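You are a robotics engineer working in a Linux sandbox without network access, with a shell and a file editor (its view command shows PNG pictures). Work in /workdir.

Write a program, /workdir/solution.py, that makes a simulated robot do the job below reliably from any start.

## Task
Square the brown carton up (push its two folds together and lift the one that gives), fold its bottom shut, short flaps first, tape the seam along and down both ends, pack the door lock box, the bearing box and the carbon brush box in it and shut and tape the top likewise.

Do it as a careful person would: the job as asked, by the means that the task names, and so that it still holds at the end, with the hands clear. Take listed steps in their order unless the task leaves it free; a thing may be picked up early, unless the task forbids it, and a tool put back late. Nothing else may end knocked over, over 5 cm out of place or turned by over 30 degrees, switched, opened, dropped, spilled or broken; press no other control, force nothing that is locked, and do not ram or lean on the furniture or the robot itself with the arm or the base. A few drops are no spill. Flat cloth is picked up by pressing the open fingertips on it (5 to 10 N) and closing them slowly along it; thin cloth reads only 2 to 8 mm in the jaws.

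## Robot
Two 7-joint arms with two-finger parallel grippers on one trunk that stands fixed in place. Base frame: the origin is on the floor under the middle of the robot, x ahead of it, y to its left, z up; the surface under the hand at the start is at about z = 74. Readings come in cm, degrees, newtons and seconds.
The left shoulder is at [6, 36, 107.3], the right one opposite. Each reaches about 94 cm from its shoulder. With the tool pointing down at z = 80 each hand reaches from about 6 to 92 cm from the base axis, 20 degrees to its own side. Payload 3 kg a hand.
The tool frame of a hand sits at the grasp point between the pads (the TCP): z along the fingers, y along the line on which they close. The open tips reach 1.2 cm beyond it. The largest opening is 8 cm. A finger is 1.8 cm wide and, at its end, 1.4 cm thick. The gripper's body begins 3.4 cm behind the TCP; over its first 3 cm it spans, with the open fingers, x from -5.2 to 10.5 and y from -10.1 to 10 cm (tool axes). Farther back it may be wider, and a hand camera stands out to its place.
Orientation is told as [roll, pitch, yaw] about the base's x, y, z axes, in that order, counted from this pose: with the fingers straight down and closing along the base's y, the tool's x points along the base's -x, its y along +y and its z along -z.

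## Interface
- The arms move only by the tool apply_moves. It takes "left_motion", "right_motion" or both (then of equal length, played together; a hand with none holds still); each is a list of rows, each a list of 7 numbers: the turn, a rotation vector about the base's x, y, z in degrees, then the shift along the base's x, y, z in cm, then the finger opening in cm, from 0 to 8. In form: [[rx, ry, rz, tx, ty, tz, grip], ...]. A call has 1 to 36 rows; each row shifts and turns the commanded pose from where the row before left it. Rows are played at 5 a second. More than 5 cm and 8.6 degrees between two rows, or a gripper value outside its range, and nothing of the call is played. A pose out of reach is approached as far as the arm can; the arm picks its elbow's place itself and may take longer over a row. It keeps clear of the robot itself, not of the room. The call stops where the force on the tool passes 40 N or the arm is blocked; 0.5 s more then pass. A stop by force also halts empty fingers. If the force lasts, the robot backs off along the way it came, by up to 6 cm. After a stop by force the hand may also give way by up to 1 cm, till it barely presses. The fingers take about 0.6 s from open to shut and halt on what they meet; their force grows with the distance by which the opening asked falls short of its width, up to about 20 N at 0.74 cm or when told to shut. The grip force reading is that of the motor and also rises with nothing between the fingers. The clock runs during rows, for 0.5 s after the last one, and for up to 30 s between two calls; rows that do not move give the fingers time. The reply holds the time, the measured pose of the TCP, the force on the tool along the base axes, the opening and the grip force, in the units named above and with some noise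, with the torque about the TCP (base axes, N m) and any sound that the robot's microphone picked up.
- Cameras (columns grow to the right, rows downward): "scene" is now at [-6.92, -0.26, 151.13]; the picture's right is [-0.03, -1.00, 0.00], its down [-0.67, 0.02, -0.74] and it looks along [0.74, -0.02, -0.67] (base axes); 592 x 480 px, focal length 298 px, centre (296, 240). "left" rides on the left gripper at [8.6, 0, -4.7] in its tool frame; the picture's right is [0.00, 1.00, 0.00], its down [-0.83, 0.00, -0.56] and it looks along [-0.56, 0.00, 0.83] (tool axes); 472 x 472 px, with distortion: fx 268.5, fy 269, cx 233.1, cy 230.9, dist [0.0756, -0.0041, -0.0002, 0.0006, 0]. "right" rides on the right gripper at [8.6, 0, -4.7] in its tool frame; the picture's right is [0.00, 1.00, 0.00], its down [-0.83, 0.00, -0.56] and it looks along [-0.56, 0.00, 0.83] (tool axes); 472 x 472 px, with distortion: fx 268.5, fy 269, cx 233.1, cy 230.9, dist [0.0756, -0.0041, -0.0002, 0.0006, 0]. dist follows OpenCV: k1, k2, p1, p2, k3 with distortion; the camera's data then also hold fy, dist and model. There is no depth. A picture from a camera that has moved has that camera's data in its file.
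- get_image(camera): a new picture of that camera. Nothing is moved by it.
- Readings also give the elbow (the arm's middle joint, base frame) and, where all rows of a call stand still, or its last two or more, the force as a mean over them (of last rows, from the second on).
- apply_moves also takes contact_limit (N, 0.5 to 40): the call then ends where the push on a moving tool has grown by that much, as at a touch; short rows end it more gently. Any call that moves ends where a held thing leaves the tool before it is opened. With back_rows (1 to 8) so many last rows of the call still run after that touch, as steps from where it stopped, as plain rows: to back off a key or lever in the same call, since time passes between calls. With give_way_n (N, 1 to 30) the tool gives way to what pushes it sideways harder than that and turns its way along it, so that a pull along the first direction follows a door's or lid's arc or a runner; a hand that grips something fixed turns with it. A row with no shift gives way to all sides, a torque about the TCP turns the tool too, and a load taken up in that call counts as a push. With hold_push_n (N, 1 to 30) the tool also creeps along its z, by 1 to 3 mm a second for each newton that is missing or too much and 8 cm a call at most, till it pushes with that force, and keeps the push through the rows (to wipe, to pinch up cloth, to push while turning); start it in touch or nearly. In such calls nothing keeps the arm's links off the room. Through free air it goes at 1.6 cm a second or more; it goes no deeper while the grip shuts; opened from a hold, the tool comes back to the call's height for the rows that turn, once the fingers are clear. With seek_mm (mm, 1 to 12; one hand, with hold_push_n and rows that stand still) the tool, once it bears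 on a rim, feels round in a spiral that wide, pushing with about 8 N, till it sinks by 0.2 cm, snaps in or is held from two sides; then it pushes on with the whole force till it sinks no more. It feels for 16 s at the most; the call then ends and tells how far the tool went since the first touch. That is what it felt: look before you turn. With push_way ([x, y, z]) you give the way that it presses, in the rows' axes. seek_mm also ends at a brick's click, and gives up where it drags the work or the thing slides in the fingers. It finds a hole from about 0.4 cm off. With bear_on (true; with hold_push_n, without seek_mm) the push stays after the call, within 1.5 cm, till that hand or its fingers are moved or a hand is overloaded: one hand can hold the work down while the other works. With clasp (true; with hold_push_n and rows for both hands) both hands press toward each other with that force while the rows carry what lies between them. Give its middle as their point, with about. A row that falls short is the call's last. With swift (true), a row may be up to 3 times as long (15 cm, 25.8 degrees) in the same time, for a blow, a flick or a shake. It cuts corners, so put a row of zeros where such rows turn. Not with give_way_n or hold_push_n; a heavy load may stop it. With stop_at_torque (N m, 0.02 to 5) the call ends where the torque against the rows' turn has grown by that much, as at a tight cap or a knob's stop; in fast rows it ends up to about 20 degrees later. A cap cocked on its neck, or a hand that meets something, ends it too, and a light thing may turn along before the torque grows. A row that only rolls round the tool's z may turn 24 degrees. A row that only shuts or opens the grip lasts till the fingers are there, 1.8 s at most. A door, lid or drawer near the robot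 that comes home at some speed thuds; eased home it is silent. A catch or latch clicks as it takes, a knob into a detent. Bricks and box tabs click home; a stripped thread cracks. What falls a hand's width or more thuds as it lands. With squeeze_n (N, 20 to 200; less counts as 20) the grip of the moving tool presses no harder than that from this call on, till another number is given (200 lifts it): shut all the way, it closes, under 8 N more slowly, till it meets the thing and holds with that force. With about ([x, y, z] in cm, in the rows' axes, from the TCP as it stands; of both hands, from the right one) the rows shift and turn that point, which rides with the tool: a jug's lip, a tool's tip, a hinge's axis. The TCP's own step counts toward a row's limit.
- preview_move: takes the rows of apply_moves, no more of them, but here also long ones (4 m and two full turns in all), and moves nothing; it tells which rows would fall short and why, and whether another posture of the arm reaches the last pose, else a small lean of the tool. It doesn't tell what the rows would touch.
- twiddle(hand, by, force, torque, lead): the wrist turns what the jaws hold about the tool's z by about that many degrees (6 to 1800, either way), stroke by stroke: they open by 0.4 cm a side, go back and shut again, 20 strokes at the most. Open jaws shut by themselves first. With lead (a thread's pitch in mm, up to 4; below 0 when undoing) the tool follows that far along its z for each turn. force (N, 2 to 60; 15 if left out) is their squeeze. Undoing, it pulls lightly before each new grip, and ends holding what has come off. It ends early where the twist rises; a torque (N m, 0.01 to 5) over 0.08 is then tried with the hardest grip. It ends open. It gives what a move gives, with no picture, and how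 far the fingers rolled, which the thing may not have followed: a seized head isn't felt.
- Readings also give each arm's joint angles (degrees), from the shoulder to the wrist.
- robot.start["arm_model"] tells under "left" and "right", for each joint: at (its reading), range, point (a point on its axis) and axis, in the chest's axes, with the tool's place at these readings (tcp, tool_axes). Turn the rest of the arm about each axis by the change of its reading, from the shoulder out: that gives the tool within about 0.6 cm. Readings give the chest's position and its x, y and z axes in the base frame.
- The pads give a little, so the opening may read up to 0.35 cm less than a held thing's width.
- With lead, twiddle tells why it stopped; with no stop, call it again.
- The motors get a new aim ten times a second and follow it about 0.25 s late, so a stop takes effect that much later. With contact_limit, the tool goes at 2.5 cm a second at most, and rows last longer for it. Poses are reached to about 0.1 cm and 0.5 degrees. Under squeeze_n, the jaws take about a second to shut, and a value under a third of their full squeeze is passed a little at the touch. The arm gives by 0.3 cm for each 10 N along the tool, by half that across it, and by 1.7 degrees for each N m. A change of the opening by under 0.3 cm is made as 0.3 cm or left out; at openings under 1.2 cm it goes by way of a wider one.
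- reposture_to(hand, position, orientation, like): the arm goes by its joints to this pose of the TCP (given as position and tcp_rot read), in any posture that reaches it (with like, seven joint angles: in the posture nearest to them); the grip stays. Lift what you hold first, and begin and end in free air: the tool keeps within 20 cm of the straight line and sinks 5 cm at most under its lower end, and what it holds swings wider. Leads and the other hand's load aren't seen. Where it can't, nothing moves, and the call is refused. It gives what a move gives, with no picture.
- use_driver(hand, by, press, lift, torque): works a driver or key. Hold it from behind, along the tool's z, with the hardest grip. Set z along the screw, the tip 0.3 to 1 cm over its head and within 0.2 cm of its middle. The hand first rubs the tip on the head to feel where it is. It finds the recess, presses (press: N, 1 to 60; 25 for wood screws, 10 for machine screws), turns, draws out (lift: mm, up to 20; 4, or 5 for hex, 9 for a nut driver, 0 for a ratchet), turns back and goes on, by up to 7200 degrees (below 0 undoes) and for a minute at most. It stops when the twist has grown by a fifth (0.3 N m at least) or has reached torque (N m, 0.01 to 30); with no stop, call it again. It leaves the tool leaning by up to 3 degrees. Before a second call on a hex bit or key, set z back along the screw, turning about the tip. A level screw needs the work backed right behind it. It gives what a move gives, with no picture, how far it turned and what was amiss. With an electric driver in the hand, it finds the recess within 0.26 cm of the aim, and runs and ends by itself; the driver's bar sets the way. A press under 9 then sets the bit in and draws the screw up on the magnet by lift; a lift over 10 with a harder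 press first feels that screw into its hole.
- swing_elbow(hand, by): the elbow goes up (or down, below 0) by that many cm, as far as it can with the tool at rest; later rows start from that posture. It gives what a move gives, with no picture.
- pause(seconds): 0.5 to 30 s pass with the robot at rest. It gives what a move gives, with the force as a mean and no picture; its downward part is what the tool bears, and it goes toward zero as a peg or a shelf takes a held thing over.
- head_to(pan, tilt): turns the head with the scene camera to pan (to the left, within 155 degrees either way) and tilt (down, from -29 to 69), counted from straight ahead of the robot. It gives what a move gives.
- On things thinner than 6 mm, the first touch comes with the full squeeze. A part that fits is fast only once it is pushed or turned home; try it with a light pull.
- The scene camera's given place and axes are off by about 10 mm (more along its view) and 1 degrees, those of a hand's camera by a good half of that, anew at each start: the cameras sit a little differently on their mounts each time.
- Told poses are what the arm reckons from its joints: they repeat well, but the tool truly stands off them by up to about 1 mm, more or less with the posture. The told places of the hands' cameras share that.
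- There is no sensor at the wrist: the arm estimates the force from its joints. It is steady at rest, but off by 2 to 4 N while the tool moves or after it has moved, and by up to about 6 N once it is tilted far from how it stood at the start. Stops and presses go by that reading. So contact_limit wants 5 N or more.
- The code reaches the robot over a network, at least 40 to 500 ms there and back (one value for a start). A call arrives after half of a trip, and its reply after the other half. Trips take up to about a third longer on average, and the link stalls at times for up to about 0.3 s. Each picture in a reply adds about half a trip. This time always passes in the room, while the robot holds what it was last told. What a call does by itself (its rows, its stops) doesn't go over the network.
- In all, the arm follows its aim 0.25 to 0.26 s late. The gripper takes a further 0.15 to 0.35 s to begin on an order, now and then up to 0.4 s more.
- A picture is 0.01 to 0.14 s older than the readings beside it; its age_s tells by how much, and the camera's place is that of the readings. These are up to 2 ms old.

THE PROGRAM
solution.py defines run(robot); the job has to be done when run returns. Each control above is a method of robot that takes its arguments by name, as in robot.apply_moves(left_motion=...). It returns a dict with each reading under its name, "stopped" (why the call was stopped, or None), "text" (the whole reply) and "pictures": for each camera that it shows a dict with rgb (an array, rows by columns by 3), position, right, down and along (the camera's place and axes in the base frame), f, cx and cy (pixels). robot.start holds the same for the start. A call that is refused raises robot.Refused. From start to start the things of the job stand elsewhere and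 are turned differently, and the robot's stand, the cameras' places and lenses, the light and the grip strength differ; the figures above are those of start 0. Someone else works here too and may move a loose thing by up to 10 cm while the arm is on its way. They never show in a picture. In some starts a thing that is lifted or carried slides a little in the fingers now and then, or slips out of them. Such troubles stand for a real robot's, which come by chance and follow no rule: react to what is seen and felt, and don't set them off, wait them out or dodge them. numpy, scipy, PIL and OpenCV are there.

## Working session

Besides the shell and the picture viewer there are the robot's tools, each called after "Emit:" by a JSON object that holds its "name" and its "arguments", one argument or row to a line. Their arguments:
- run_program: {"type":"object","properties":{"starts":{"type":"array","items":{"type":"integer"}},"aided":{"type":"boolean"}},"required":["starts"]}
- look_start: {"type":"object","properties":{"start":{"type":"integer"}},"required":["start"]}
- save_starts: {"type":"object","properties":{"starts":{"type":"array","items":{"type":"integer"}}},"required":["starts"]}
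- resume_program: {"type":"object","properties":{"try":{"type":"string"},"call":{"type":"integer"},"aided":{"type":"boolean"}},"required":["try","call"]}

Start 0 reads:
time: 0.0
left_position: [42.22, 57.26, 106.93]
left_tcp_rot: [0.0, 0.0, 0.0]
left_wrist_force: [0.0, 0.0, 0.0]
left_moment: [0.0, 0.0, 0.0]
left_gripper_width: 8.0
left_grip_force: 0.0
left_joint angles: [-30.6, -22.0, 0.1, 142.0, 0.0, 60.0, -30.5]
left_elbow: [2.41, 33.9, 139.71]
right_position: [56.71, -34.66, 103.78]
right_tcp_rot: [0.0, 0.0, 0.0]
right_wrist_force: [0.0, 0.0, 0.0]
right_moment: [0.0, 0.0, 0.0]
right_gripper_width: 8.0
right_grip_force: 0.0
right_joint angles: [1.5, -4.7, 0.1, 129.2, 0.0, 55.5, 1.6]
right_elbow: [11.6, -35.91, 139.51]
chest position: [-0.01, -0.0, 107.3]
chest axes: [[1.0, -0.0004, 0.0], [0.0004, 1.0, 0.0], [0.0, 0.0, 1.0]]
head pan, tilt: [-1.6, 41.9]
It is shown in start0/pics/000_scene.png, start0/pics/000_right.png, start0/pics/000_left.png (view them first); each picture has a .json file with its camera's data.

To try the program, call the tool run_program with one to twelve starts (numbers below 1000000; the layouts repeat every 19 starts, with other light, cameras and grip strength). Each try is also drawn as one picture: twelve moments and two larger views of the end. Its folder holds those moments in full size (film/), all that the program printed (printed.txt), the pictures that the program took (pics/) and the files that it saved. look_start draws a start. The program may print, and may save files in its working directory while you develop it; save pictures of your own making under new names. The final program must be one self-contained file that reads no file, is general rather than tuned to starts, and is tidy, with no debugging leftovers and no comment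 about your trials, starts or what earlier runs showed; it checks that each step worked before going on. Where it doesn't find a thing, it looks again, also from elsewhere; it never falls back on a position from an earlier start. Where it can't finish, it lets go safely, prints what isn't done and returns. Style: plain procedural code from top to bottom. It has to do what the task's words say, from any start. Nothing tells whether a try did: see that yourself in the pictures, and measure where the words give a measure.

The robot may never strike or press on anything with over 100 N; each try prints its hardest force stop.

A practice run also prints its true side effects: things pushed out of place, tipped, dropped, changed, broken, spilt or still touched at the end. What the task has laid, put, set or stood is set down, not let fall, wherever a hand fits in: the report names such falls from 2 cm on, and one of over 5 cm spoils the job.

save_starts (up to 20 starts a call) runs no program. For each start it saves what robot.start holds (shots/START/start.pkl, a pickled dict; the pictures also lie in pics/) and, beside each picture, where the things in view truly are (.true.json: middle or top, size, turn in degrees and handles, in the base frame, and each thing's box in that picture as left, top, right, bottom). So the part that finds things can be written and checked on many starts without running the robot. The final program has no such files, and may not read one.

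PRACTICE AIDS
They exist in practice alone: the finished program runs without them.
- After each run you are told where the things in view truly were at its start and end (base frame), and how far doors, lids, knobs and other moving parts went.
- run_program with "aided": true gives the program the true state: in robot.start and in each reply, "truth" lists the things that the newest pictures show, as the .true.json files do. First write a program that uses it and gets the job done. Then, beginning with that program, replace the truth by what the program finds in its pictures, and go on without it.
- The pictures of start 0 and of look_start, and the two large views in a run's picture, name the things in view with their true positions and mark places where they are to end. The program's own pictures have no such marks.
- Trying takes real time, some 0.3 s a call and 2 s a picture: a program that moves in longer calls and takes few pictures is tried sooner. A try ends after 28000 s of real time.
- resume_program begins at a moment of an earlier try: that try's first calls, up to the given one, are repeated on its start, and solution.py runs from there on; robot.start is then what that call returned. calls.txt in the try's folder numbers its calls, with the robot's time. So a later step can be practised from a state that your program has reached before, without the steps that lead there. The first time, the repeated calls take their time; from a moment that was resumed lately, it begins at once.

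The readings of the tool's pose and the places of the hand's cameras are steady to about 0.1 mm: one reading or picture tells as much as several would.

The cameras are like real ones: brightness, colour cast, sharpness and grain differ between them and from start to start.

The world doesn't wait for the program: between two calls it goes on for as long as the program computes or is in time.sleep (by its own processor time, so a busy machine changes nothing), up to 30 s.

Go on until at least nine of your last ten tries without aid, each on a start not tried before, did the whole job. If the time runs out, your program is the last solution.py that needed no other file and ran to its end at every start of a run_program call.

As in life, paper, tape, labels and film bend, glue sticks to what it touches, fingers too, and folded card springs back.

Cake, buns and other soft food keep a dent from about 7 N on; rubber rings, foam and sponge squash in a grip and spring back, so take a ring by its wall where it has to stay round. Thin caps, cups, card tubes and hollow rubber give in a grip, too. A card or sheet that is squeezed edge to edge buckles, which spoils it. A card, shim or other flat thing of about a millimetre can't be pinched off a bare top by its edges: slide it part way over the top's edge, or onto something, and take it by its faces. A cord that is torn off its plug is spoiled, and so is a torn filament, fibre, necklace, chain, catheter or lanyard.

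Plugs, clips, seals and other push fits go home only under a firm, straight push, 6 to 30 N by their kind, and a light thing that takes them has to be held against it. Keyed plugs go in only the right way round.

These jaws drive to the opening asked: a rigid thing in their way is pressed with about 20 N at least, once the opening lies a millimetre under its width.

```bash
cd /workdir; ls -laR . | head -50; cat start0/pics/*.json; nproc; free -g; python3 -V
```

```text
.:
total 16
drwxr-xr-x  4 agent agent 4096 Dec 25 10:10 .
drwxr-xr-x 22 root  root  4096 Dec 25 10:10 ..
drwxr-xr-x  2 agent agent 4096 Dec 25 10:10 pics
drwxr-xr-x  3 agent agent 4096 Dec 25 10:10 start0

./pics:
total 8
drwxr-xr-x 2 agent agent 4096 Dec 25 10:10 .
drwxr-xr-x 4 agent agent 4096 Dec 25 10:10 ..

./start0:
total 12
drwxr-xr-x 3 agent agent 4096 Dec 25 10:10 .
drwxr-xr-x 4 agent agent 4096 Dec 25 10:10 ..
drwxr-xr-x 2 agent agent 4096 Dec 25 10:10 pics

./start0/pics:
total 888
drwxr-xr-x 2 agent agent   4096 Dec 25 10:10 .
drwxr-xr-x 3 agent agent   4096 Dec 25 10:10 ..
-rw-r--r-- 1 agent agent    269 Jan  1  1970 000_left.json
-rw-r--r-- 1 agent agent 244451 Jan  1  1970 000_left.png
-rw-r--r-- 1 agent agent    271 Jan  1  1970 000_right.json
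-rw-r--r-- 1 agent agent 266506 Jan  1  1970 000_right.png
-rw-r--r-- 1 agent agent    197 Jan  1  1970 000_scene.json
-rw-r--r-- 1 agent agent 372496 Jan  1  1970 000_scene.png
{"position": [33.69, 57.32, 111.63], "right": [-0.0, 1.0, 0.0017], "down": [0.8268, -0.001, 0.5624], "along": [0.5624, 0.0014, -0.8268], "f": 268.5, "cx": 233.1, "cy": 230.9, "fy": 269.0, "dist": [0.0756, -0.0041, -0.0002, 0.0006, 0], "model": "radial", "age_s": 0.033}{"position": [48.1, -34.57, 108.53], "right": [-0.0001, 1.0, 0.0009], "down": [0.827, -0.0004, 0.5622], "along": [0.5622, 0.0009, -0.827], "f": 268.5, "cx": 233.1, "cy": 230.9, "fy": 269.0, "dist": [0.0756, -0.0041, -0.0002, 0.0006, 0], "model": "radial", "age_s": 0.048}{"position": [-6.92, -0.26, 151.13], "right": [-0.0283, -0.9996, 0.0], "down": [-0.6681, 0.0189, -0.7438], "along": [0.7435, -0.0211, -0.6684], "f": 297.8, "cx": 296.0, "cy": 240.0, "age_s": 0.036}2
               total        used        free      shared  buff/cache   available
Mem:               3           0           3           0           0           3
Swap:              0           0           0
Python 3.13.15
```

View /workdir/start0/pics/000_scene.png

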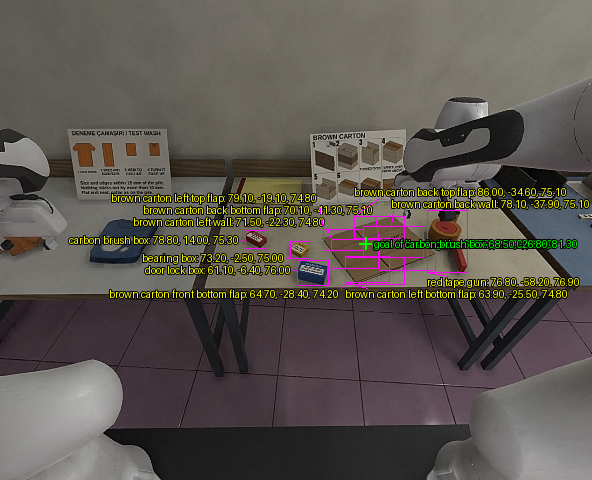

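View /workdir/start0/pics/000_right.png

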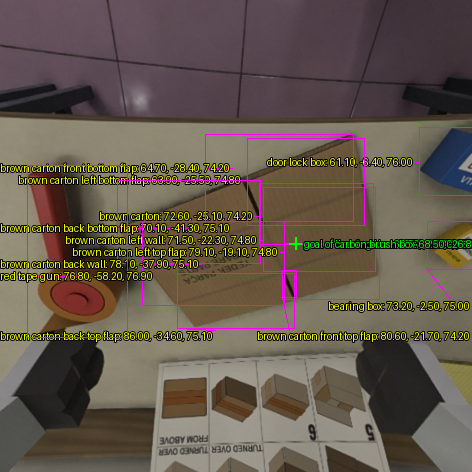

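View /workdir/start0/pics/000_left.png

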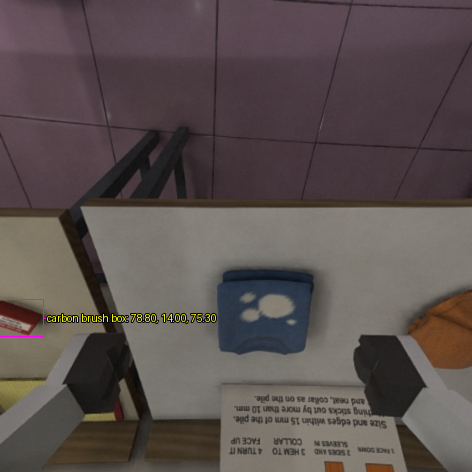

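Emit:
{"name": "save_starts", "arguments": {
  "starts": [0,1,2,3,4,5,6,7,8,9,10,11,12,13,14,15,16,17,18]
}}

```text
shots/0: start.pkl, pics/000_scene.true.json, pics/000_right.true.json, pics/000_left.true.json
shots/1: start.pkl, pics/000_scene.true.json, pics/000_right.true.json, pics/000_left.true.json
shots/2: start.pkl, pics/000_scene.true.json, pics/000_right.true.json, pics/000_left.true.json
shots/3: start.pkl, pics/000_scene.true.json, pics/000_right.true.json, pics/000_left.true.json
shots/4: start.pkl, pics/000_scene.true.json, pics/000_right.true.json, pics/000_left.true.json
shots/5: start.pkl, pics/000_scene.true.json, pics/000_right.true.json, pics/000_left.true.json
shots/6: start.pkl, pics/000_scene.true.json, pics/000_right.true.json, pics/000_left.true.json
shots/7: start.pkl, pics/000_scene.true.json, pics/000_right.true.json, pics/000_left.true.json
shots/8: start.pkl, pics/000_scene.true.json, pics/000_right.true.json, pics/000_left.true.json
shots/9: start.pkl, pics/000_scene.true.json, pics/000_right.true.json, pics/000_left.true.json
shots/10: start.pkl, pics/000_scene.true.json, pics/000_right.true.json, pics/000_left.true.json
shots/11: start.pkl, pics/000_scene.true.json, pics/000_right.true.json, pics/000_left.true.json
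shots/12: start.pkl, pics/000_scene.true.json, pics/000_right.true.json, pics/000_left.true.json
shots/13: start.pkl, pics/000_scene.true.json, pics/000_right.true.json, pics/000_left.true.json
shots/14: start.pkl, pics/000_scene.true.json, pics/000_right.true.json, pics/000_left.true.json
shots/15: start.pkl, pics/000_scene.true.json, pics/000_right.true.json, pics/000_left.true.json
shots/16: start.pkl, pics/000_scene.true.json, pics/000_right.true.json, pics/000_left.true.json
shots/17: start.pkl, pics/000_scene.true.json, pics/000_right.true.json, pics/000_left.true.json
shots/18: start.pkl, pics/000_scene.true.json, pics/000_right.true.json, pics/000_left.true.json
```

```bash
cd /workdir; ls shots/0 shots/0/pics; python3 -c "
import json,pickle
d=json.load(open('shots/0/pics/000_scene.true.json'))
for x in (d if isinstance(d,list) else d.items()): print(x)
s=pickle.load(open('shots/0/start.pkl','rb'))
for k,v in s.items():
    if k!='pictures': print(k,':',v)
print({k:(list(v.keys())) for k,v in s['pictures'].items()})
"; pip list 2>/dev/null
```

```text
shots/0:
pics
start.pkl

shots/0/pics:
000_left.json
000_left.png
000_left.true.json
000_right.json
000_right.png
000_right.true.json
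000_scene.json
000_scene.png
000_scene.true.json
('time_s', 0.0)
('things', [{'name': 'brown carton', 'centre': [72.6, -25.1, 74.2], 'size': [20.0, 10.1, 0.4], 'yaw': -67.0, 'tilt': 0, 'foot_top_z': [74.0, 74.3]}, {'name': 'door lock box', 'centre': [61.1, -6.4, 76.0], 'size': [9.2, 5.2, 4.0], 'yaw': 73.0, 'tilt': 0, 'foot_top_z': [74.0, 78.0], 'box': [297, 260, 328, 285]}, {'name': 'brown carton inside', 'top': [68.5, -26.8, 81.3], 'size': [18.8, 12.8], 'yaw': -67.0}, {'name': 'bearing box', 'centre': [73.2, -2.5, 75.0], 'size': [5.2, 5.2, 2.0], 'yaw': 52.0, 'tilt': 0, 'foot_top_z': [74.0, 76.0], 'box': [290, 241, 309, 258]}, {'name': 'carbon brush box', 'centre': [78.8, 14.0, 75.3], 'size': [7.5, 4.0, 2.6], 'yaw': 53.0, 'tilt': 0, 'foot_top_z': [74.0, 76.6], 'box': [245, 230, 267, 248]}, {'name': 'brown carton left bottom flap', 'centre': [63.9, -25.5, 74.8], 'handles': [[62.2, -28.6, 74.9]], 'moves': 'turns', 'axis': [0.39, -0.92, 0.03], 'pivot': [67.2, -24.1, 74.8], 'now': 0.0, 'shut_open': [90.0, 0.0], 'box': [345, 256, 389, 282]}, {'name': 'brown carton front bottom flap', 'centre': [64.7, -28.4, 74.2], 'handles': [[60.9, -26.5, 74.2]], 'moves': 'turns', 'axis': [-0.39, 0.92, 0.0], 'pivot': [68.0, -27.0, 74.2], 'now': 0.0, 'shut_open': [90.0, 0.0], 'box': [345, 257, 404, 284]}, {'name': 'brown carton back bottom flap', 'centre': [70.1, -41.3, 75.1], 'handles': [[68.9, -45.3, 75.1]], 'moves': 'turns', 'axis': [0.39, -0.92, 0.0], 'pivot': [73.4, -39.9, 75.1], 'now': 0.0, 'shut_open': [90.0, 0.0], 'box': [379, 242, 435, 270]}, {'name': 'brown carton left wall', 'centre': [71.5, -22.3, 74.8], 'moves': 'turns', 'axis': [-0.92, -0.39, 0.0], 'pivot': [74.2, -28.7, 74.9], 'now': 2.0, 'shut_open': [90.0, 0.0], 'box': [331, 239, 378, 268]}, {'name': 'brown carton back wall',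 'centre': [78.1, -37.9, 75.1], 'moves': 'turns', 'axis': [-0.92, -0.39, 0.0], 'pivot': [82.0, -47.1, 74.9], 'now': 178.0, 'shut_open': [90.0, 0.0], 'box': [363, 226, 423, 257]}, {'name': 'brown carton left top flap', 'centre': [79.1, -19.1, 74.8], 'handles': [[81.6, -18.0, 74.8]], 'moves': 'turns', 'axis': [-0.39, 0.92, -0.03], 'pivot': [75.8, -20.5, 74.8], 'now': 0.0, 'shut_open': [90.0, 0.0], 'box': [323, 229, 363, 250]}, {'name': 'brown carton front top flap', 'centre': [80.6, -21.7, 74.2], 'handles': [[83.1, -20.6, 74.2]], 'moves': 'turns', 'axis': [0.39, -0.92, 0.0], 'pivot': [77.3, -23.1, 74.2], 'now': 0.0, 'shut_open': [90.0, 0.0]}, {'name': 'brown carton back top flap', 'centre': [86.0, -34.6, 75.1], 'handles': [[88.6, -33.5, 75.1]], 'moves': 'turns', 'axis': [-0.39, 0.92, 0.0], 'pivot': [82.8, -36.0, 75.1], 'now': 0.0, 'shut_open': [90.0, 0.0], 'box': [354, 216, 404, 238]}, {'name': 'red tape gun', 'centre': [76.8, -58.2, 76.9], 'size': [30.7, 12.5, 5.8], 'yaw': -11.0, 'tilt': 0, 'foot_top_z': [74.0, 79.8], 'handles': [[67.3, -58.1, 76.9]], 'box': [427, 210, 467, 272]}])
stopped : None
text : time: 0.0
left_position: [42.22, 57.26, 106.93]
left_tcp_rot: [0.0, 0.0, 0.0]
left_wrist_force: [0.0, 0.0, 0.0]
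left_moment: [0.0, 0.0, 0.0]
left_gripper_width: 8.0
left_grip_force: 0.0
left_joint angles: [-30.6, -22.0, 0.1, 142.0, 0.0, 60.0, -30.5]
left_elbow: [2.41, 33.9, 139.71]
right_position: [56.71, -34.66, 103.78]
right_tcp_rot: [0.0, 0.0, 0.0]
right_wrist_force: [0.0, 0.0, 0.0]
right_moment: [0.0, 0.0, 0.0]
right_gripper_width: 8.0
right_grip_force: 0.0
right_joint angles: [1.5, -4.7, 0.1, 129.2, 0.0, 55.5, 1.6]
right_elbow: [11.6, -35.91, 139.51]
chest position: [-0.01, -0.0, 107.3]
chest axes: [[1.0, -0.0004, 0.0], [0.0004, 1.0, 0.0], [0.0, 0.0, 1.0]]
head pan, tilt: [-1.6, 41.9]
time : 0.0
left_position : [42.22, 57.26, 106.93]
left_tcp_rot : [0.0, 0.0, 0.0]
left_wrist_force : [0.0, 0.0, 0.0]
left_moment : [0.0, 0.0, 0.0]
left_gripper_width : 8.0
left_grip_force : 0.0
left_joint angles : [-30.6, -22.0, 0.1, 142.0, 0.0, 60.0, -30.5]
left_elbow : [2.41, 33.9, 139.71]
right_position : [56.71, -34.66, 103.78]
right_tcp_rot : [0.0, 0.0, 0.0]
right_wrist_force : [0.0, 0.0, 0.0]
right_moment : [0.0, 0.0, 0.0]
right_gripper_width : 8.0
right_grip_force : 0.0
right_joint angles : [1.5, -4.7, 0.1, 129.2, 0.0, 55.5, 1.6]
right_elbow : [11.6, -35.91, 139.51]
chest position : [-0.01, -0.0, 107.3]
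chest axes : [[1.0, -0.0004, 0.0], [0.0004, 1.0, 0.0], [0.0, 0.0, 1.0]]
head pan, tilt : [-1.6, 41.9]
arm_model : {'left': {'at': [-30.55, -22.01, 0.08, 142.02, 0.03, 59.97, -30.5], 'range': [[-164.0, 164.0], [-99.0, 99.0], [-164.0, 164.0], [6.0, 174.0], [-164.0, 164.0], [-33.0, 179.0], [-209.0, 119.0]], 'point': [[6.0, 36.0, 0.0], [6.0, 36.0, 0.0], [-4.2, 29.98, 29.3], [2.4, 33.86, 32.39], [34.6, 52.83, 20.33], [34.6, 52.83, 20.33], [42.19, 57.29, 9.63]], 'axis': [[0.0, 0.0, -1.0], [-0.5084, 0.8611, 0.0], [0.3227, 0.1905, -0.9271], [-0.5073, 0.8618, 0.0005], [-0.7461, -0.4395, 0.5001], [-0.5075, 0.8617, 0.0001], [-0.0002, -0.0002, 1.0]], 'slides': [False, False, False, False, False, False, False], 'tcp': [42.19, 57.3, -0.37], 'tool_axes': [[-1.0, 0.0, -0.0002], [0.0, 1.0, 0.0002], [0.0002, 0.0002, -1.0]]}, 'right': {'at': [1.49, -4.71, 0.05, 129.24, -0.02, 55.47, 1.55], 'range': [[-164.0, 164.0], [-99.0, 99.0], [-164.0, 164.0], [6.0, 174.0], [-164.0, 164.0], [-33.0, 179.0], [-209.0, 119.0]], 'point': [[6.0, -36.0, 0.0], [6.0, -36.0, 0.0], [3.41, -36.07, 31.49], [11.63, -35.85, 32.17], [47.93, -34.87, 17.2], [47.93, -34.87, 17.2], [56.72, -34.64, 6.5]], 'axis': [[0.0, 0.0, 1.0], [-0.026, 0.9997, 0.0], [-0.082, -0.0021, 0.9966], [-0.0269, 0.9996, -0.0001], [0.8235, 0.0221, -0.5668], [-0.0271, 0.9996, -0.0004], [0.0, -0.0004, -1.0]], 'slides': [False, False, False, False, False, False, False], 'tcp': [56.72, -34.64, -3.5], 'tool_axes': [[-1.0, 0.0, 0.0], [0.0, 1.0, -0.0004], [0.0, -0.0004, -1.0]]}}
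{'scene': ['position', 'right', 'down', 'along', 'f', 'cx', 'cy', 'age_s', 'rgb'], 'right': ['position', 'right', 'down', 'along', 'f', 'cx', 'cy', 'fy', 'dist', 'model', 'age_s', 'rgb'], 'left': ['position', 'right', 'down', 'along', 'f', 'cx', 'cy', 'fy', 'dist', 'model', 'age_s', 'rgb']}
```

```bash
cd /workdir; python3 -c "
import json,pickle
for i in range(19):
    print('---',i)
    seen={}
    for c in ['scene','right','left']:
        d=json.load(open(f'shots/{i}/pics/000_{c}.true.json'))
        for t in d['things']: seen[t['name']]=t
    for n,t in seen.items():
        if 'size' in t: print('  ',n,t.get('centre',t.get('top')),t['size'],t['yaw'],t.get('handles',''))
    s=pickle.load(open(f'shots/{i}/start.pkl','rb'))
    print('  ',s['left_position'],s['right_position'],s['chest position'],s['head pan, tilt'])
"
python3 -c "
from PIL import Image
W=Image.new('RGB',(4*500,5*300))
for i in range(19):
    im=Image.open(f'/workdir/shots/{i}/pics/000_scene.png').crop((130,100,530,340)).resize((500,300),Image.LANCZOS)
    W.paste(im,((i%4)*500,(i//4)*300))
W.save('/tmp/all.png')
"; python3 -c "import scipy,cv2,numpy;print(scipy.__version__,cv2.__version__,numpy.__version__)"; python3 -c "import mujoco"; python3 -c "import matplotlib"
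```

```text
--- 0
   brown carton [72.6, -25.1, 74.2] [20.0, 10.1, 0.4] -67.0 
   door lock box [61.1, -6.4, 76.0] [9.2, 5.2, 4.0] 73.0 
   brown carton inside [68.5, -26.8, 81.3] [18.8, 12.8] -67.0 
   bearing box [73.2, -2.5, 75.0] [5.2, 5.2, 2.0] 52.0 
   carbon brush box [78.8, 14.0, 75.3] [7.5, 4.0, 2.6] 53.0 
   red tape gun [76.8, -58.2, 76.9] [30.7, 12.5, 5.8] -11.0 [[67.3, -58.1, 76.9]]
   [42.22, 57.26, 106.93] [56.71, -34.66, 103.78] [-0.01, -0.0, 107.3] [-1.6, 41.9]
--- 1
   brown carton [74.6, -22.9, 74.2] [20.0, 10.1, 0.4] -88.0 
   door lock box [69.8, 0.4, 76.0] [9.2, 5.2, 4.0] 147.0 
   brown carton inside [70.1, -23.1, 81.3] [18.8, 12.8] -88.0 
   bearing box [81.5, -4.0, 75.0] [5.2, 5.2, 2.0] 77.0 
   carbon brush box [77.6, 13.4, 75.3] [7.5, 4.0, 2.6] -85.0 
   [61.76, 10.98, 100.05] [58.47, -30.34, 107.61] [0.01, 0.01, 107.31] [-8.4, 43.1]
--- 2
   door lock box [65.0, 3.3, 76.0] [9.2, 5.2, 4.0] -115.0 
   brown carton inside [59.3, -15.1, 81.3] [18.8, 12.8] -93.0 
   bearing box [81.3, 19.5, 75.0] [5.2, 5.2, 2.0] 3.0 
   carbon brush box [67.5, 20.8, 75.3] [7.5, 4.0, 2.6] -14.0 
   red tape gun [81.9, -47.8, 76.9] [30.7, 12.5, 5.8] 11.0 [[73.1, -51.3, 76.9]]
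   [64.76, 26.41, 98.39] [54.82, -21.36, 99.11] [-0.01, 0.0, 107.28] [-0.2, 44.5]
--- 3
   brown carton [73.6, -24.6, 74.2] [20.0, 10.1, 0.4] -72.0 
   door lock box [66.7, -6.9, 76.0] [9.2, 5.2, 4.0] 143.0 
   brown carton inside [69.4, -26.0, 81.3] [18.8, 12.8] -72.0 
   bearing box [67.5, 18.9, 75.0] [5.2, 5.2, 2.0] 105.0 
   carbon brush box [67.4, 3.8, 75.3] [7.5, 4.0, 2.6] -87.0 
   red tape gun [70.5, -57.0, 76.9] [30.7, 12.5, 5.8] 12.0 [[61.7, -60.6, 76.9]]
   [40.8, 4.49, 106.92] [50.24, -40.12, 101.11] [0.02, -0.0, 107.3] [-5.4, 43.3]
--- 4
   brown carton [70.7, -15.9, 74.2] [20.0, 10.1, 0.4] -77.0 
   door lock box [88.6, 17.1, 76.0] [9.2, 5.2, 4.0] -175.0 
   brown carton inside [66.3, -17.0, 81.3] [18.8, 12.8] -77.0 
   bearing box [70.7, 2.6, 75.0] [5.2, 5.2, 2.0] -35.0 
   carbon brush box [67.9, 17.3, 75.3] [7.5, 4.0, 2.6] -140.0 
   [64.19, 24.0, 100.57] [52.29, -28.81, 102.59] [-0.0, -0.0, 107.3] [2.2, 42.2]
--- 5
   brown carton [70.8, -10.7, 74.2] [20.0, 10.1, 0.4] -115.0 
   door lock box [79.1, 7.8, 76.0] [9.2, 5.2, 4.0] -43.0 
   brown carton inside [66.7, -8.8, 81.3] [18.8, 12.8] -115.0 
   bearing box [64.3, 28.7, 75.0] [5.2, 5.2, 2.0] -26.0 
   carbon brush box [75.6, 26.7, 75.3] [7.5, 4.0, 2.6] 100.0 
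   red tape gun [70.9, -47.4, 76.9] [30.7, 12.5, 5.8] 0.0 [[61.5, -49.2, 76.9]]
   [57.6, 26.15, 97.94] [48.3, -20.33, 99.26] [0.01, -0.01, 107.29] [4.3, 43.0]
--- 6
   brown carton [78.5, -23.9, 74.2] [20.0, 10.1, 0.4] -103.0 
   door lock box [70.8, 2.7, 76.0] [9.2, 5.2, 4.0] -47.0 
   brown carton inside [74.2, -22.9, 81.3] [18.8, 12.8] -103.0 
   bearing box [84.4, -1.2, 75.0] [5.2, 5.2, 2.0] -13.0 
   carbon brush box [73.6, 17.4, 75.3] [7.5, 4.0, 2.6] -16.0 
   [56.21, 16.04, 104.46] [46.33, -32.92, 104.72] [-0.0, -0.02, 107.31] [0.7, 42.0]
--- 7
   brown carton [66.0, -12.8, 74.2] [20.0, 10.1, 0.4] -80.0 
   door lock box [64.7, 18.5, 76.0] [9.2, 5.2, 4.0] 158.0 
   brown carton inside [61.6, -13.6, 81.3] [18.8, 12.8] -80.0 
   bearing box [83.3, 24.3, 75.0] [5.2, 5.2, 2.0] -155.0 
   carbon brush box [83.4, 8.0, 75.3] [7.5, 4.0, 2.6] 49.0 
   red tape gun [81.4, -55.6, 76.9] [30.7, 12.5, 5.8] 23.0 [[73.4, -60.8, 76.9]]
   [48.32, 19.1, 106.51] [56.02, -26.48, 97.67] [0.02, -0.0, 107.3] [-3.2, 45.2]
--- 8
   brown carton [64.2, -8.7, 74.2] [20.0, 10.1, 0.4] -100.0 
   door lock box [59.4, 23.7, 76.0] [9.2, 5.2, 4.0] -119.0 
   brown carton inside [59.8, -7.9, 81.3] [18.8, 12.8] -100.0 
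   bearing box [82.6, 18.4, 75.0] [5.2, 5.2, 2.0] 117.0 
   carbon brush box [72.6, 14.9, 75.3] [7.5, 4.0, 2.6] 25.0 
   [52.06, 28.29, 107.84] [55.47, -27.46, 99.24] [0.02, -0.0, 107.3] [3.4, 43.5]
--- 9
   brown carton [68.9, -8.9, 74.2] [20.0, 10.1, 0.4] -98.0 
   door lock box [67.8, 23.6, 76.0] [9.2, 5.2, 4.0] 27.0 
   brown carton inside [64.5, -8.3, 81.3] [18.8, 12.8] -98.0 
   bearing box [79.7, 5.8, 75.0] [5.2, 5.2, 2.0] 174.0 
   carbon brush box [67.4, 11.9, 75.3] [7.5, 4.0, 2.6] -132.0 
   red tape gun [86.1, -55.5, 76.9] [30.7, 12.5, 5.8] -7.0 [[76.6, -56.1, 76.9]]
   [55.75, 23.03, 106.58] [60.86, -33.18, 100.03] [-0.01, 0.01, 107.28] [0.8, 43.6]
--- 10
   brown carton [71.9, -15.2, 74.2] [20.0, 10.1, 0.4] -78.0 
   door lock box [76.0, 19.3, 76.0] [9.2, 5.2, 4.0] -92.0 
   brown carton inside [67.5, -16.1, 81.3] [18.8, 12.8] -78.0 
   bearing box [75.4, 6.1, 75.0] [5.2, 5.2, 2.0] 15.0 
   carbon brush box [86.0, 3.8, 75.3] [7.5, 4.0, 2.6] 80.0 
   [51.21, 15.45, 105.66] [46.41, -27.77, 103.03] [0.0, 0.0, 107.31] [-2.5, 42.5]
--- 11
   brown carton [67.9, -20.1, 74.2] [20.0, 10.1, 0.4] -48.0 
   door lock box [59.2, 9.2, 76.0] [9.2, 5.2, 4.0] -82.0 
   brown carton inside [64.6, -23.1, 81.3] [18.8, 12.8] -48.0 
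   bearing box [76.4, 11.0, 75.0] [5.2, 5.2, 2.0] 64.0 
   carbon brush box [65.0, 22.1, 75.3] [7.5, 4.0, 2.6] -9.0 
   red tape gun [79.9, -57.8, 76.9] [30.7, 12.5, 5.8] 18.0 [[71.5, -62.3, 76.9]]
   [62.76, 14.0, 101.53] [61.04, -33.93, 99.65] [0.0, 0.0, 107.3] [-2.0, 44.4]
--- 12
   brown carton [70.3, -5.8, 74.2] [20.0, 10.1, 0.4] -105.0 
   door lock box [78.6, 14.2, 76.0] [9.2, 5.2, 4.0] -178.0 
   brown carton inside [65.9, -4.6, 81.3] [18.8, 12.8] -105.0 
   bearing box [71.2, 21.2, 75.0] [5.2, 5.2, 2.0] -96.0 
   carbon brush box [71.3, 34.7, 75.3] [7.5, 4.0, 2.6] 18.0 
   red tape gun [72.9, -44.6, 76.9] [30.7, 12.5, 5.8] 10.0 [[64.0, -48.0, 76.9]]
   [54.55, 34.75, 98.42] [56.21, -14.05, 97.95] [-0.0, -0.0, 107.3] [8.9, 44.0]
--- 13
   brown carton [68.4, -7.2, 74.2] [20.0, 10.1, 0.4] -89.0 
   door lock box [60.4, 18.7, 76.0] [9.2, 5.2, 4.0] -15.0 
   brown carton inside [64.0, -7.3, 81.3] [18.8, 12.8] -89.0 
   bearing box [76.6, 14.8, 75.0] [5.2, 5.2, 2.0] 44.0 
   carbon brush box [83.6, 31.3, 75.3] [7.5, 4.0, 2.6] -51.0 
   red tape gun [78.4, -40.1, 76.9] [30.7, 12.5, 5.8] 24.0 [[70.6, -45.4, 76.9]]
   [49.57, 20.88, 103.18] [64.19, -19.41, 102.84] [0.0, -0.01, 107.29] [0.0, 47.4]
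--- 14
   brown carton [69.6, -15.4, 74.2] [20.0, 10.1, 0.4] -66.0 
   door lock box [80.2, 3.8, 76.0] [9.2, 5.2, 4.0] 89.0 
   brown carton inside [65.6, -17.3, 81.3] [18.8, 12.8] -66.0 
   bearing box [55.7, 16.5, 75.0] [5.2, 5.2, 2.0] 96.0 
   carbon brush box [65.2, 5.6, 75.3] [7.5, 4.0, 2.6] -100.0 
   [50.86, 10.16, 102.02] [57.1, -31.44, 103.15] [-0.01, -0.01, 107.3] [-4.1, 46.2]
--- 15
   door lock box [78.6, 14.5, 76.0] [9.2, 5.2, 4.0] -93.0 
   brown carton inside [68.9, -11.9, 81.3] [18.8, 12.8] -118.0 
   bearing box [56.9, 5.0, 75.0] [5.2, 5.2, 2.0] -28.0 
   carbon brush box [73.2, 26.8, 75.3] [7.5, 4.0, 2.6] -133.0 
   red tape gun [79.4, -49.4, 76.9] [30.7, 12.5, 5.8] 4.0 [[70.2, -51.8, 76.9]]
   [61.69, 31.22, 99.92] [56.39, -29.34, 106.84] [0.02, -0.0, 107.31] [-3.5, 48.5]
--- 16
   brown carton [69.6, -18.4, 74.2] [20.0, 10.1, 0.4] -50.0 
   door lock box [62.8, -0.7, 76.0] [9.2, 5.2, 4.0] -179.0 
   brown carton inside [66.2, -21.2, 81.3] [18.8, 12.8] -50.0 
   bearing box [73.0, -0.2, 75.0] [5.2, 5.2, 2.0] 3.0 
   carbon brush box [67.3, 14.2, 75.3] [7.5, 4.0, 2.6] -37.0 
   red tape gun [82.0, -59.4, 76.9] [30.7, 12.5, 5.8] 15.0 [[73.4, -63.5, 76.9]]
   [56.54, 14.62, 107.2] [60.22, -33.85, 104.62] [0.01, 0.0, 107.3] [-2.9, 44.2]
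--- 17
   brown carton [75.6, -16.2, 74.2] [20.0, 10.1, 0.4] -123.0 
   door lock box [68.1, 13.5, 76.0] [9.2, 5.2, 4.0] -76.0 
   brown carton inside [71.8, -13.8, 81.3] [18.8, 12.8] -123.0 
   bearing box [65.8, 1.3, 75.0] [5.2, 5.2, 2.0] -97.0 
   carbon brush box [87.4, 8.9, 75.3] [7.5, 4.0, 2.6] 104.0 
   red tape gun [84.7, -47.7, 76.9] [30.7, 12.5, 5.8] 36.0 [[78.2, -54.6, 76.9]]
   [65.88, 15.05, 104.6] [61.77, -27.93, 97.55] [0.01, 0.01, 107.29] [-7.4, 43.3]
--- 18
   brown carton [74.1, -21.1, 74.2] [20.0, 10.1, 0.4] -103.0 
   door lock box [78.8, -1.9, 76.0] [9.2, 5.2, 4.0] -66.0 
   brown carton inside [69.7, -20.1, 81.3] [18.8, 12.8] -103.0 
   bearing box [64.4, 15.0, 75.0] [5.2, 5.2, 2.0] 71.0 
   carbon brush box [58.7, -0.1, 75.3] [7.5, 4.0, 2.6] 49.0 
   red tape gun [72.9, -64.6, 76.9] [30.7, 12.5, 5.8] 10.0 [[64.0, -68.0, 76.9]]
   [60.47, 17.11, 102.97] [59.58, -34.37, 97.54] [0.01, -0.02, 107.27] [-8.3, 44.3]
1.16.1 4.12.0 2.3.5Traceback (most recent call last):
  File "<string>", line 1, in <module>
    import matplotlib
ModuleNotFoundError: No module named 'matplotlib'
```

View /tmp/all.png

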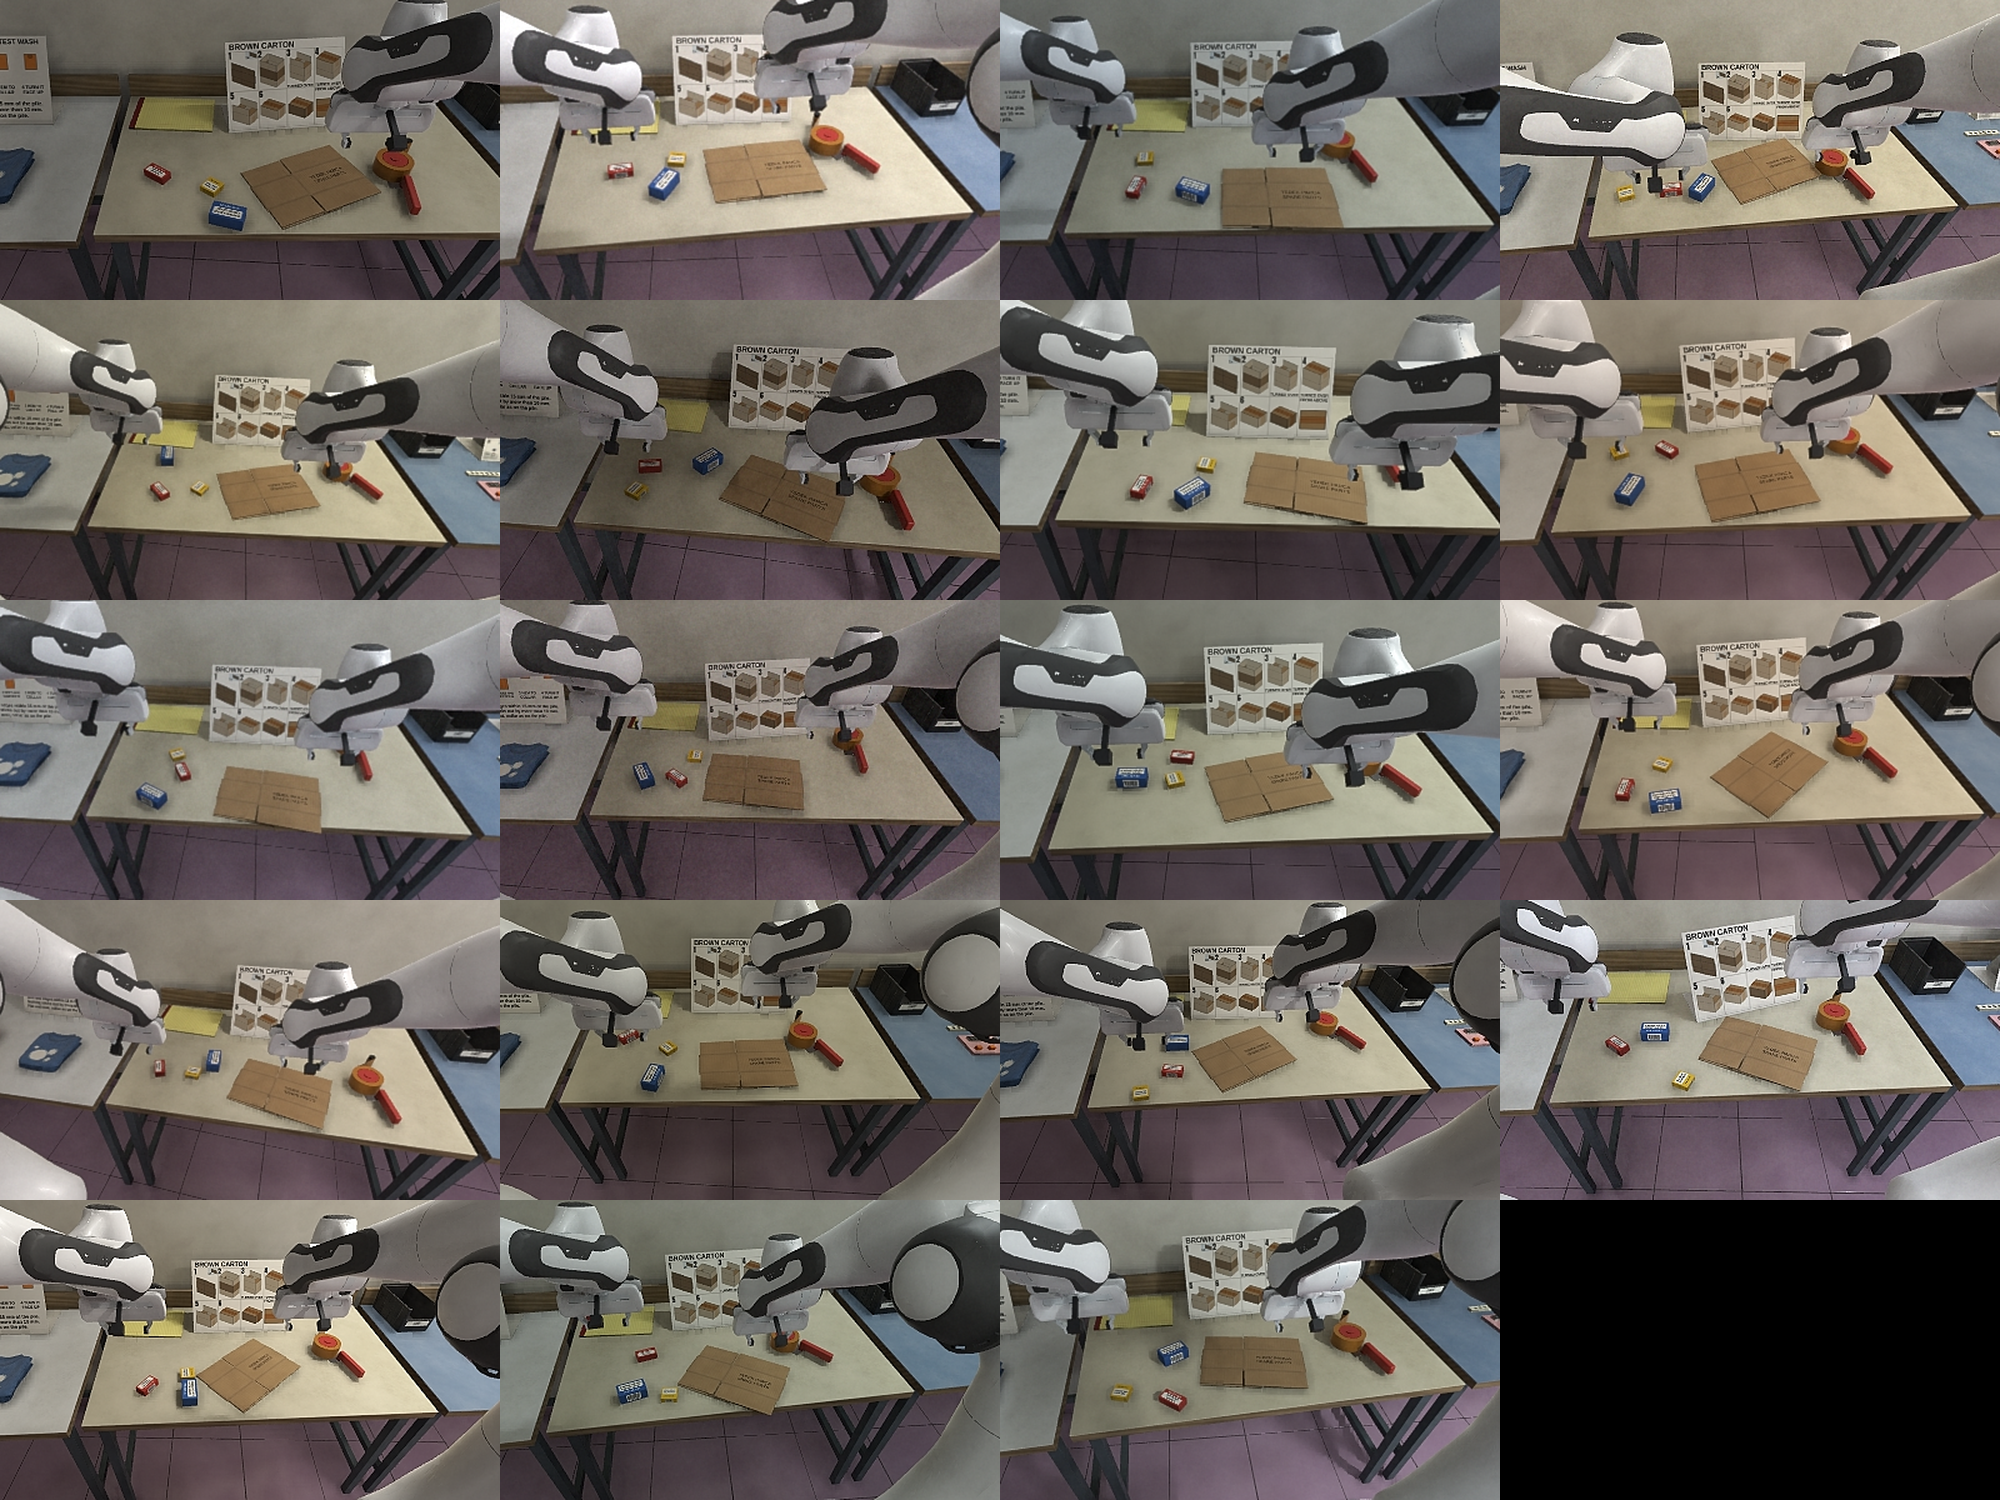

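```bash
cd /workdir; python3 -c "import mujoco; print(mujoco.__version__)"; python3 -m pip list 2>/dev/null | head -50; python3 -c "
import pkgutil; print(sorted(m.name for m in pkgutil.iter_modules() if 'site-packages' in str(getattr(m.module_finder,'path',''))))"; which gcc g++ cc
```

```text
3.10.0
['OpenGL', 'PIL', 'absl', 'etils', 'fsspec', 'glfw', 'importlib_resources', 'mujoco', 'numpy', 'scipy', 'typing_extensions', 'zipp']which: no gcc in (/usr/local/sbin:/usr/local/bin:/usr/sbin:/usr/bin:/sbin:/bin)
which: no g++ in (/usr/local/sbin:/usr/local/bin:/usr/sbin:/usr/bin:/sbin:/bin)
which: no cc in (/usr/local/sbin:/usr/local/bin:/usr/sbin:/usr/bin:/sbin:/bin)
```

```bash
mkdir -p /workdir/dev; cd /workdir; cat > dev/base0.py <<'EOF'
import numpy as np, cv2, time, pickle
from scipy.spatial.transform import Rotation as Rot
R0 = np.diag([-1.0, 1.0, -1.0])
S = {}
def rpy(r, p, y):
    return Rot.from_euler('xyz', [r, p, y], degrees=True).as_matrix() @ R0
def to_rpy(R):
    return Rot.from_matrix(R @ R0).as_euler('xyz', degrees=True)
def unit(v):
    v = np.array(v, float); return v / np.linalg.norm(v)
def frame(z, x):
    z = unit(z); x = np.array(x, float); x = unit(x - z * (x @ z))
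    return np.column_stack([x, np.cross(z, x), z])
def take(r):
    S['r'] = r
    return r
def init(robot):
    S['robot'] = robot; take(robot.start)
    for h in ('left', 'right'):
        S[h] = [np.array(robot.start[h + '_position'], float), rpy(*robot.start[h + '_tcp_rot']), min(8, max(0, robot.start[h + '_gripper_width']))]
def sync(h):
    S[h][0] = np.array(S['r'][h + '_position'], float); S[h][1] = rpy(*S['r'][h + '_tcp_rot'])
def move(left=None, right=None, step=3.0, turn=7.0, n=1, **kw):
    goals = {h: g for h, g in (('left', left), ('right', right)) if g is not None}
    d = {}
    for h, g in goals.items():
        p = S[h][0] if g[0] is None else np.array(g[0], float)
        R = S[h][1] if g[1] is None else g[1]
        w = S[h][2] if len(g) < 3 or g[2] is None else g[2]
        rv = Rot.from_matrix(R @ S[h][1].T).as_rotvec(degrees=True)
        d[h] = (rv, p - S[h][0], w, p, R)
        n = max(n, int(np.ceil(np.linalg.norm(rv) / turn)), int(np.ceil(np.linalg.norm(p - S[h][0]) / step)))
    done = 0
    while done < n:
        k = min(36, n - done)
        args = {h + '_motion': [[*map(float, v[0] / n), *map(float, v[1] / n), float(v[2])]] * k for h, v in d.items()}
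        r = take(S['robot'].apply_moves(**args, **kw))
        done += k
        if r['stopped']:
            print('STOP', r['stopped'])
            for h in d: sync(h); S[h][2] = d[h][2]
            return r
    for h, v in d.items():
        S[h] = [v[3], v[4], v[2]]
        e = np.linalg.norm(np.array(r[h + '_position']) - v[3])
        if e > 0.5: print('short', h, e, r['text'][:300]); sync(h)
    return r
CAM = np.array([8.6, 0, -4.7])
CA = unit([-0.5624, 0, 0.8268])
def campose(eye, target, up):
    # tool pose that puts the hand camera at eye looking at target; tool +x goes toward `up`
    A = frame(np.array(target, float) - np.array(eye, float), up)
    B = frame(CA, [1, 0, 0])
    R = A @ B.T
    return np.array(eye, float) - R @ CAM, R
def snap(cam, name=None):
    r = S['robot'].get_image(camera=cam)
    return r['pictures'][cam]
EOF
cat dev/base0.py - > solution.py <<'EOF'
def run(robot):
    init(robot)
    r = move(right=([57,-34,106],None))
    print(r.keys()); print(r['text']); print(list(r.get('pictures',{}).keys()))
    for eye,tg in [((70,-25,108),(100,-25,90)),((82,-18,100),(102,-18,90)),((82,-34,100),(102,-34,90))]:
        r = move(right=campose(eye,tg,(-1,0,-0.3)))
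        print(r['text'][-500:])
        snap('right')
    move(right=([60,-45,106],rpy(0,0,0)))
    for eye,tg,up in [((74,-57,106),(76,-58,76),(-1,0,0)),((82,-57,96),(84,-59,76),(-1,0,0)),((66,-57,98),(68,-58,76),(-1,0,0)),
        ((84,-42,92),(84,-59,77),(0,1,0)),((82,-72,92),(84,-59,77),(0,-1,0))]:
        r = move(right=campose(eye,tg,up))
        snap('right')
    move(right=campose((72,-30,112),(73,-30,74),(-1,0,0)))
    snap('right')
    move(right=([40,-60,110],rpy(0,0,0)))
    snap('scene')
EOF
```

```text
(no output)
```

Emit:
{"name": "run_program", "arguments": {
  "starts": [0],
  "aided": true
}}

```text
start 0: the program ran to its end; ended at 36 s after 22 calls; force stops 0; side effects: none; picture: runs/002_start0/film.png
truly, at the start (base frame, cm): brown carton middle [72.6, -25.1, 74.2], turned -67.0 degrees; door lock box middle [61.1, -6.4, 76.0], turned 73.0 degrees; brown carton inside top [68.5, -26.8, 81.3], turned -67.0 degrees; bearing box middle [73.2, -2.5, 75.0], turned 52.0 degrees; carbon brush box middle [78.8, 14.0, 75.3], turned 53.0 degrees; brown carton left bottom flap middle [63.9, -25.5, 74.8], turned to 0.0 degrees (shut 90.0, open 0.0); brown carton front bottom flap middle [64.7, -28.4, 74.2], turned to 0.0 degrees (shut 90.0, open 0.0); brown carton back bottom flap middle [70.1, -41.3, 75.1], turned to 0.0 degrees (shut 90.0, open 0.0); brown carton left wall middle [71.5, -22.3, 74.8], turned to 2.0 degrees (shut 90.0, open 0.0); brown carton back wall middle [78.1, -37.9, 75.1], turned to 178.0 degrees (shut 90.0, open 0.0); brown carton left top flap middle [79.1, -19.1, 74.8], turned to 0.0 degrees (shut 90.0, open 0.0); brown carton front top flap middle [80.6, -21.7, 74.2], turned to 0.0 degrees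 (shut 90.0, open 0.0); brown carton back top flap middle [86.0, -34.6, 75.1], turned to 0.0 degrees (shut 90.0, open 0.0); red tape gun middle [76.8, -58.2, 76.9], turned -11.0 degrees
truly, at the end (base frame, cm): door lock box middle [61.1, -6.4, 76.0], turned 73.0 degrees; brown carton inside top [68.5, -26.8, 81.3], turned -67.0 degrees; bearing box middle [73.2, -2.5, 75.0], turned 52.0 degrees; carbon brush box middle [78.8, 14.0, 75.3], turned 53.0 degrees
truly, parts that move: brown carton left bottom flap turns from 90 (shut) to 0 (open) degrees: 0 at the start, 0 to 0 on the way, 0 at the end; brown carton front bottom flap turns from 90 (shut) to 0 (open) degrees: 0 at the start, 0 to 0 on the way, 0 at the end; brown carton back bottom flap turns from 90 (shut) to 0 (open) degrees: 0 at the start, 0 to 0 on the way, 0 at the end; brown carton left wall turns from 90 (shut) to 0 (open) degrees: 2 at the start, 2 to 2 on the way, 2 at the end; brown carton back wall turns from 90 (shut) to 0 (open) degrees: 178 at the start, 178 to 178 on the way, 178 at the end; brown carton left top flap turns from 90 (shut) to 0 (open) degrees: 0 at the start, 0 to 0 on the way, 0 at the end; brown carton front top flap turns from 90 (shut) to 0 (open) degrees: 0 at the start, 0 to 0 on the way, 0 at the end; brown carton back top flap turns from 90 (shut) to 0 (open) degrees: 0 at the start, 0 to 0 on the way, 0 at the end
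]
9, 139.71]
right_position: [79.76, -24.94, 107.36]
right_tcp_rot: [-0.1, -24.6, 0.0]
right_wrist_force: [0.1, -1.6, -0.4]
right_moment: [0.18, -0.04, 0.17]
right_gripper_width: 8.0
right_grip_force: 0.0
right_joint angles: [7.3, 23.6, 2.0, 93.8, -7.4, 38.5, 13.7]
right_elbow: [26.0, -33.11, 132.9]
right joints allow a turn about the tool's z of: [130.0, -240.0]
chest position: [-0.03, -0.0, 107.3]
chest axes: [[1.0, 0.0, 0.0002], [0.0, 1.0, 0.0], [-0.0002, 0.0, 1.0]]
head pan, tilt: [-1.6, 41.9]
9, 139.71]
right_position: [91.74, -17.94, 100.2]
right_tcp_rot: [-0.2, -29.1, -0.1]
right_wrist_force: [0.0, -1.9, -2.0]
right_moment: [0.21, -0.04, 0.09]
right_gripper_width: 8.0
right_grip_force: 0.1
right_joint angles: [12.6, 57.0, 0.3, 50.1, -9.5, 44.9, 18.0]
right_elbow: [36.2, -29.2, 117.6]
right joints allow a turn about the tool's z of: [110.0, -240.0]
chest position: [-0.04, -0.0, 107.3]
chest axes: [[1.0, 0.0, 0.0002], [0.0, 1.0, 0.0], [-0.0002, 0.0, 1.0]]
head pan, tilt: [-1.6, 41.9]
41, 33.9, 139.71]
right_position: [91.81, -33.9, 100.04]
right_tcp_rot: [-0.3, -29.2, -0.1]
right_wrist_force: [0.6, -1.3, -0.3]
right_moment: [0.28, 0.12, 0.28]
right_gripper_width: 8.0
right_grip_force: 0.0
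right_joint angles: [-0.6, 50.0, 3.4, 63.1, -5.4, 37.9, 4.4]
right_elbow: [35.5, -35.79, 121.29]
right joints allow a turn about the tool's z of: [130.0, -230.0]
chest position: [-0.01, -0.0, 107.3]
chest axes: [[1.0, 0.0, 0.0], [0.0, 1.0, 0.0], [0.0, 0.0, 1.0]]
head pan, tilt: [-1.6, 41.9]
short right 5.868877778245869 time: 14.8
left_position: [42.2, 57.27, 106.93]
left_tcp_rot: [0.0, 0.0, 0.0]
left_wrist_force: [-0.8, 2.8, 2.2]
left_moment: [-0.23, 0.03, -0.02]
left_gripper_width: 8.0
left_grip_force: 0.0
left_joint angles: [-30.5, -22.0, 0.0, 142.0, 0.0, 60.0, -30.5]
left_elbow: [2.41, 33.9, 139.71]
right_posit
short right 17.720273468282535 time: 15.8
left_position: [42.2, 57.27, 106.93]
left_tcp_rot: [0.0, 0.0, 0.0]
left_wrist_force: [-0.7, 2.7, 2.3]
left_moment: [-0.21, 0.01, 0.02]
left_gripper_width: 8.0
left_grip_force: 0.1
left_joint angles: [-30.5, -22.0, 0.0, 142.0, 0.0, 60.0, -30.5]
left_elbow: [2.41, 33.9, 139.71]
right_positi
short right 12.150706870661967 time: 30.9
left_position: [42.2, 57.28, 106.93]
left_tcp_rot: [0.0, 0.0, 0.0]
left_wrist_force: [-0.2, 3.6, 1.1]
left_moment: [-0.27, 0.11, 0.08]
left_gripper_width: 8.0
left_grip_force: 0.1
left_joint angles: [-30.5, -22.0, 0.0, 142.0, 0.0, 60.0, -30.5]
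left_elbow: [2.41, 33.9, 139.71]
right_positi
```

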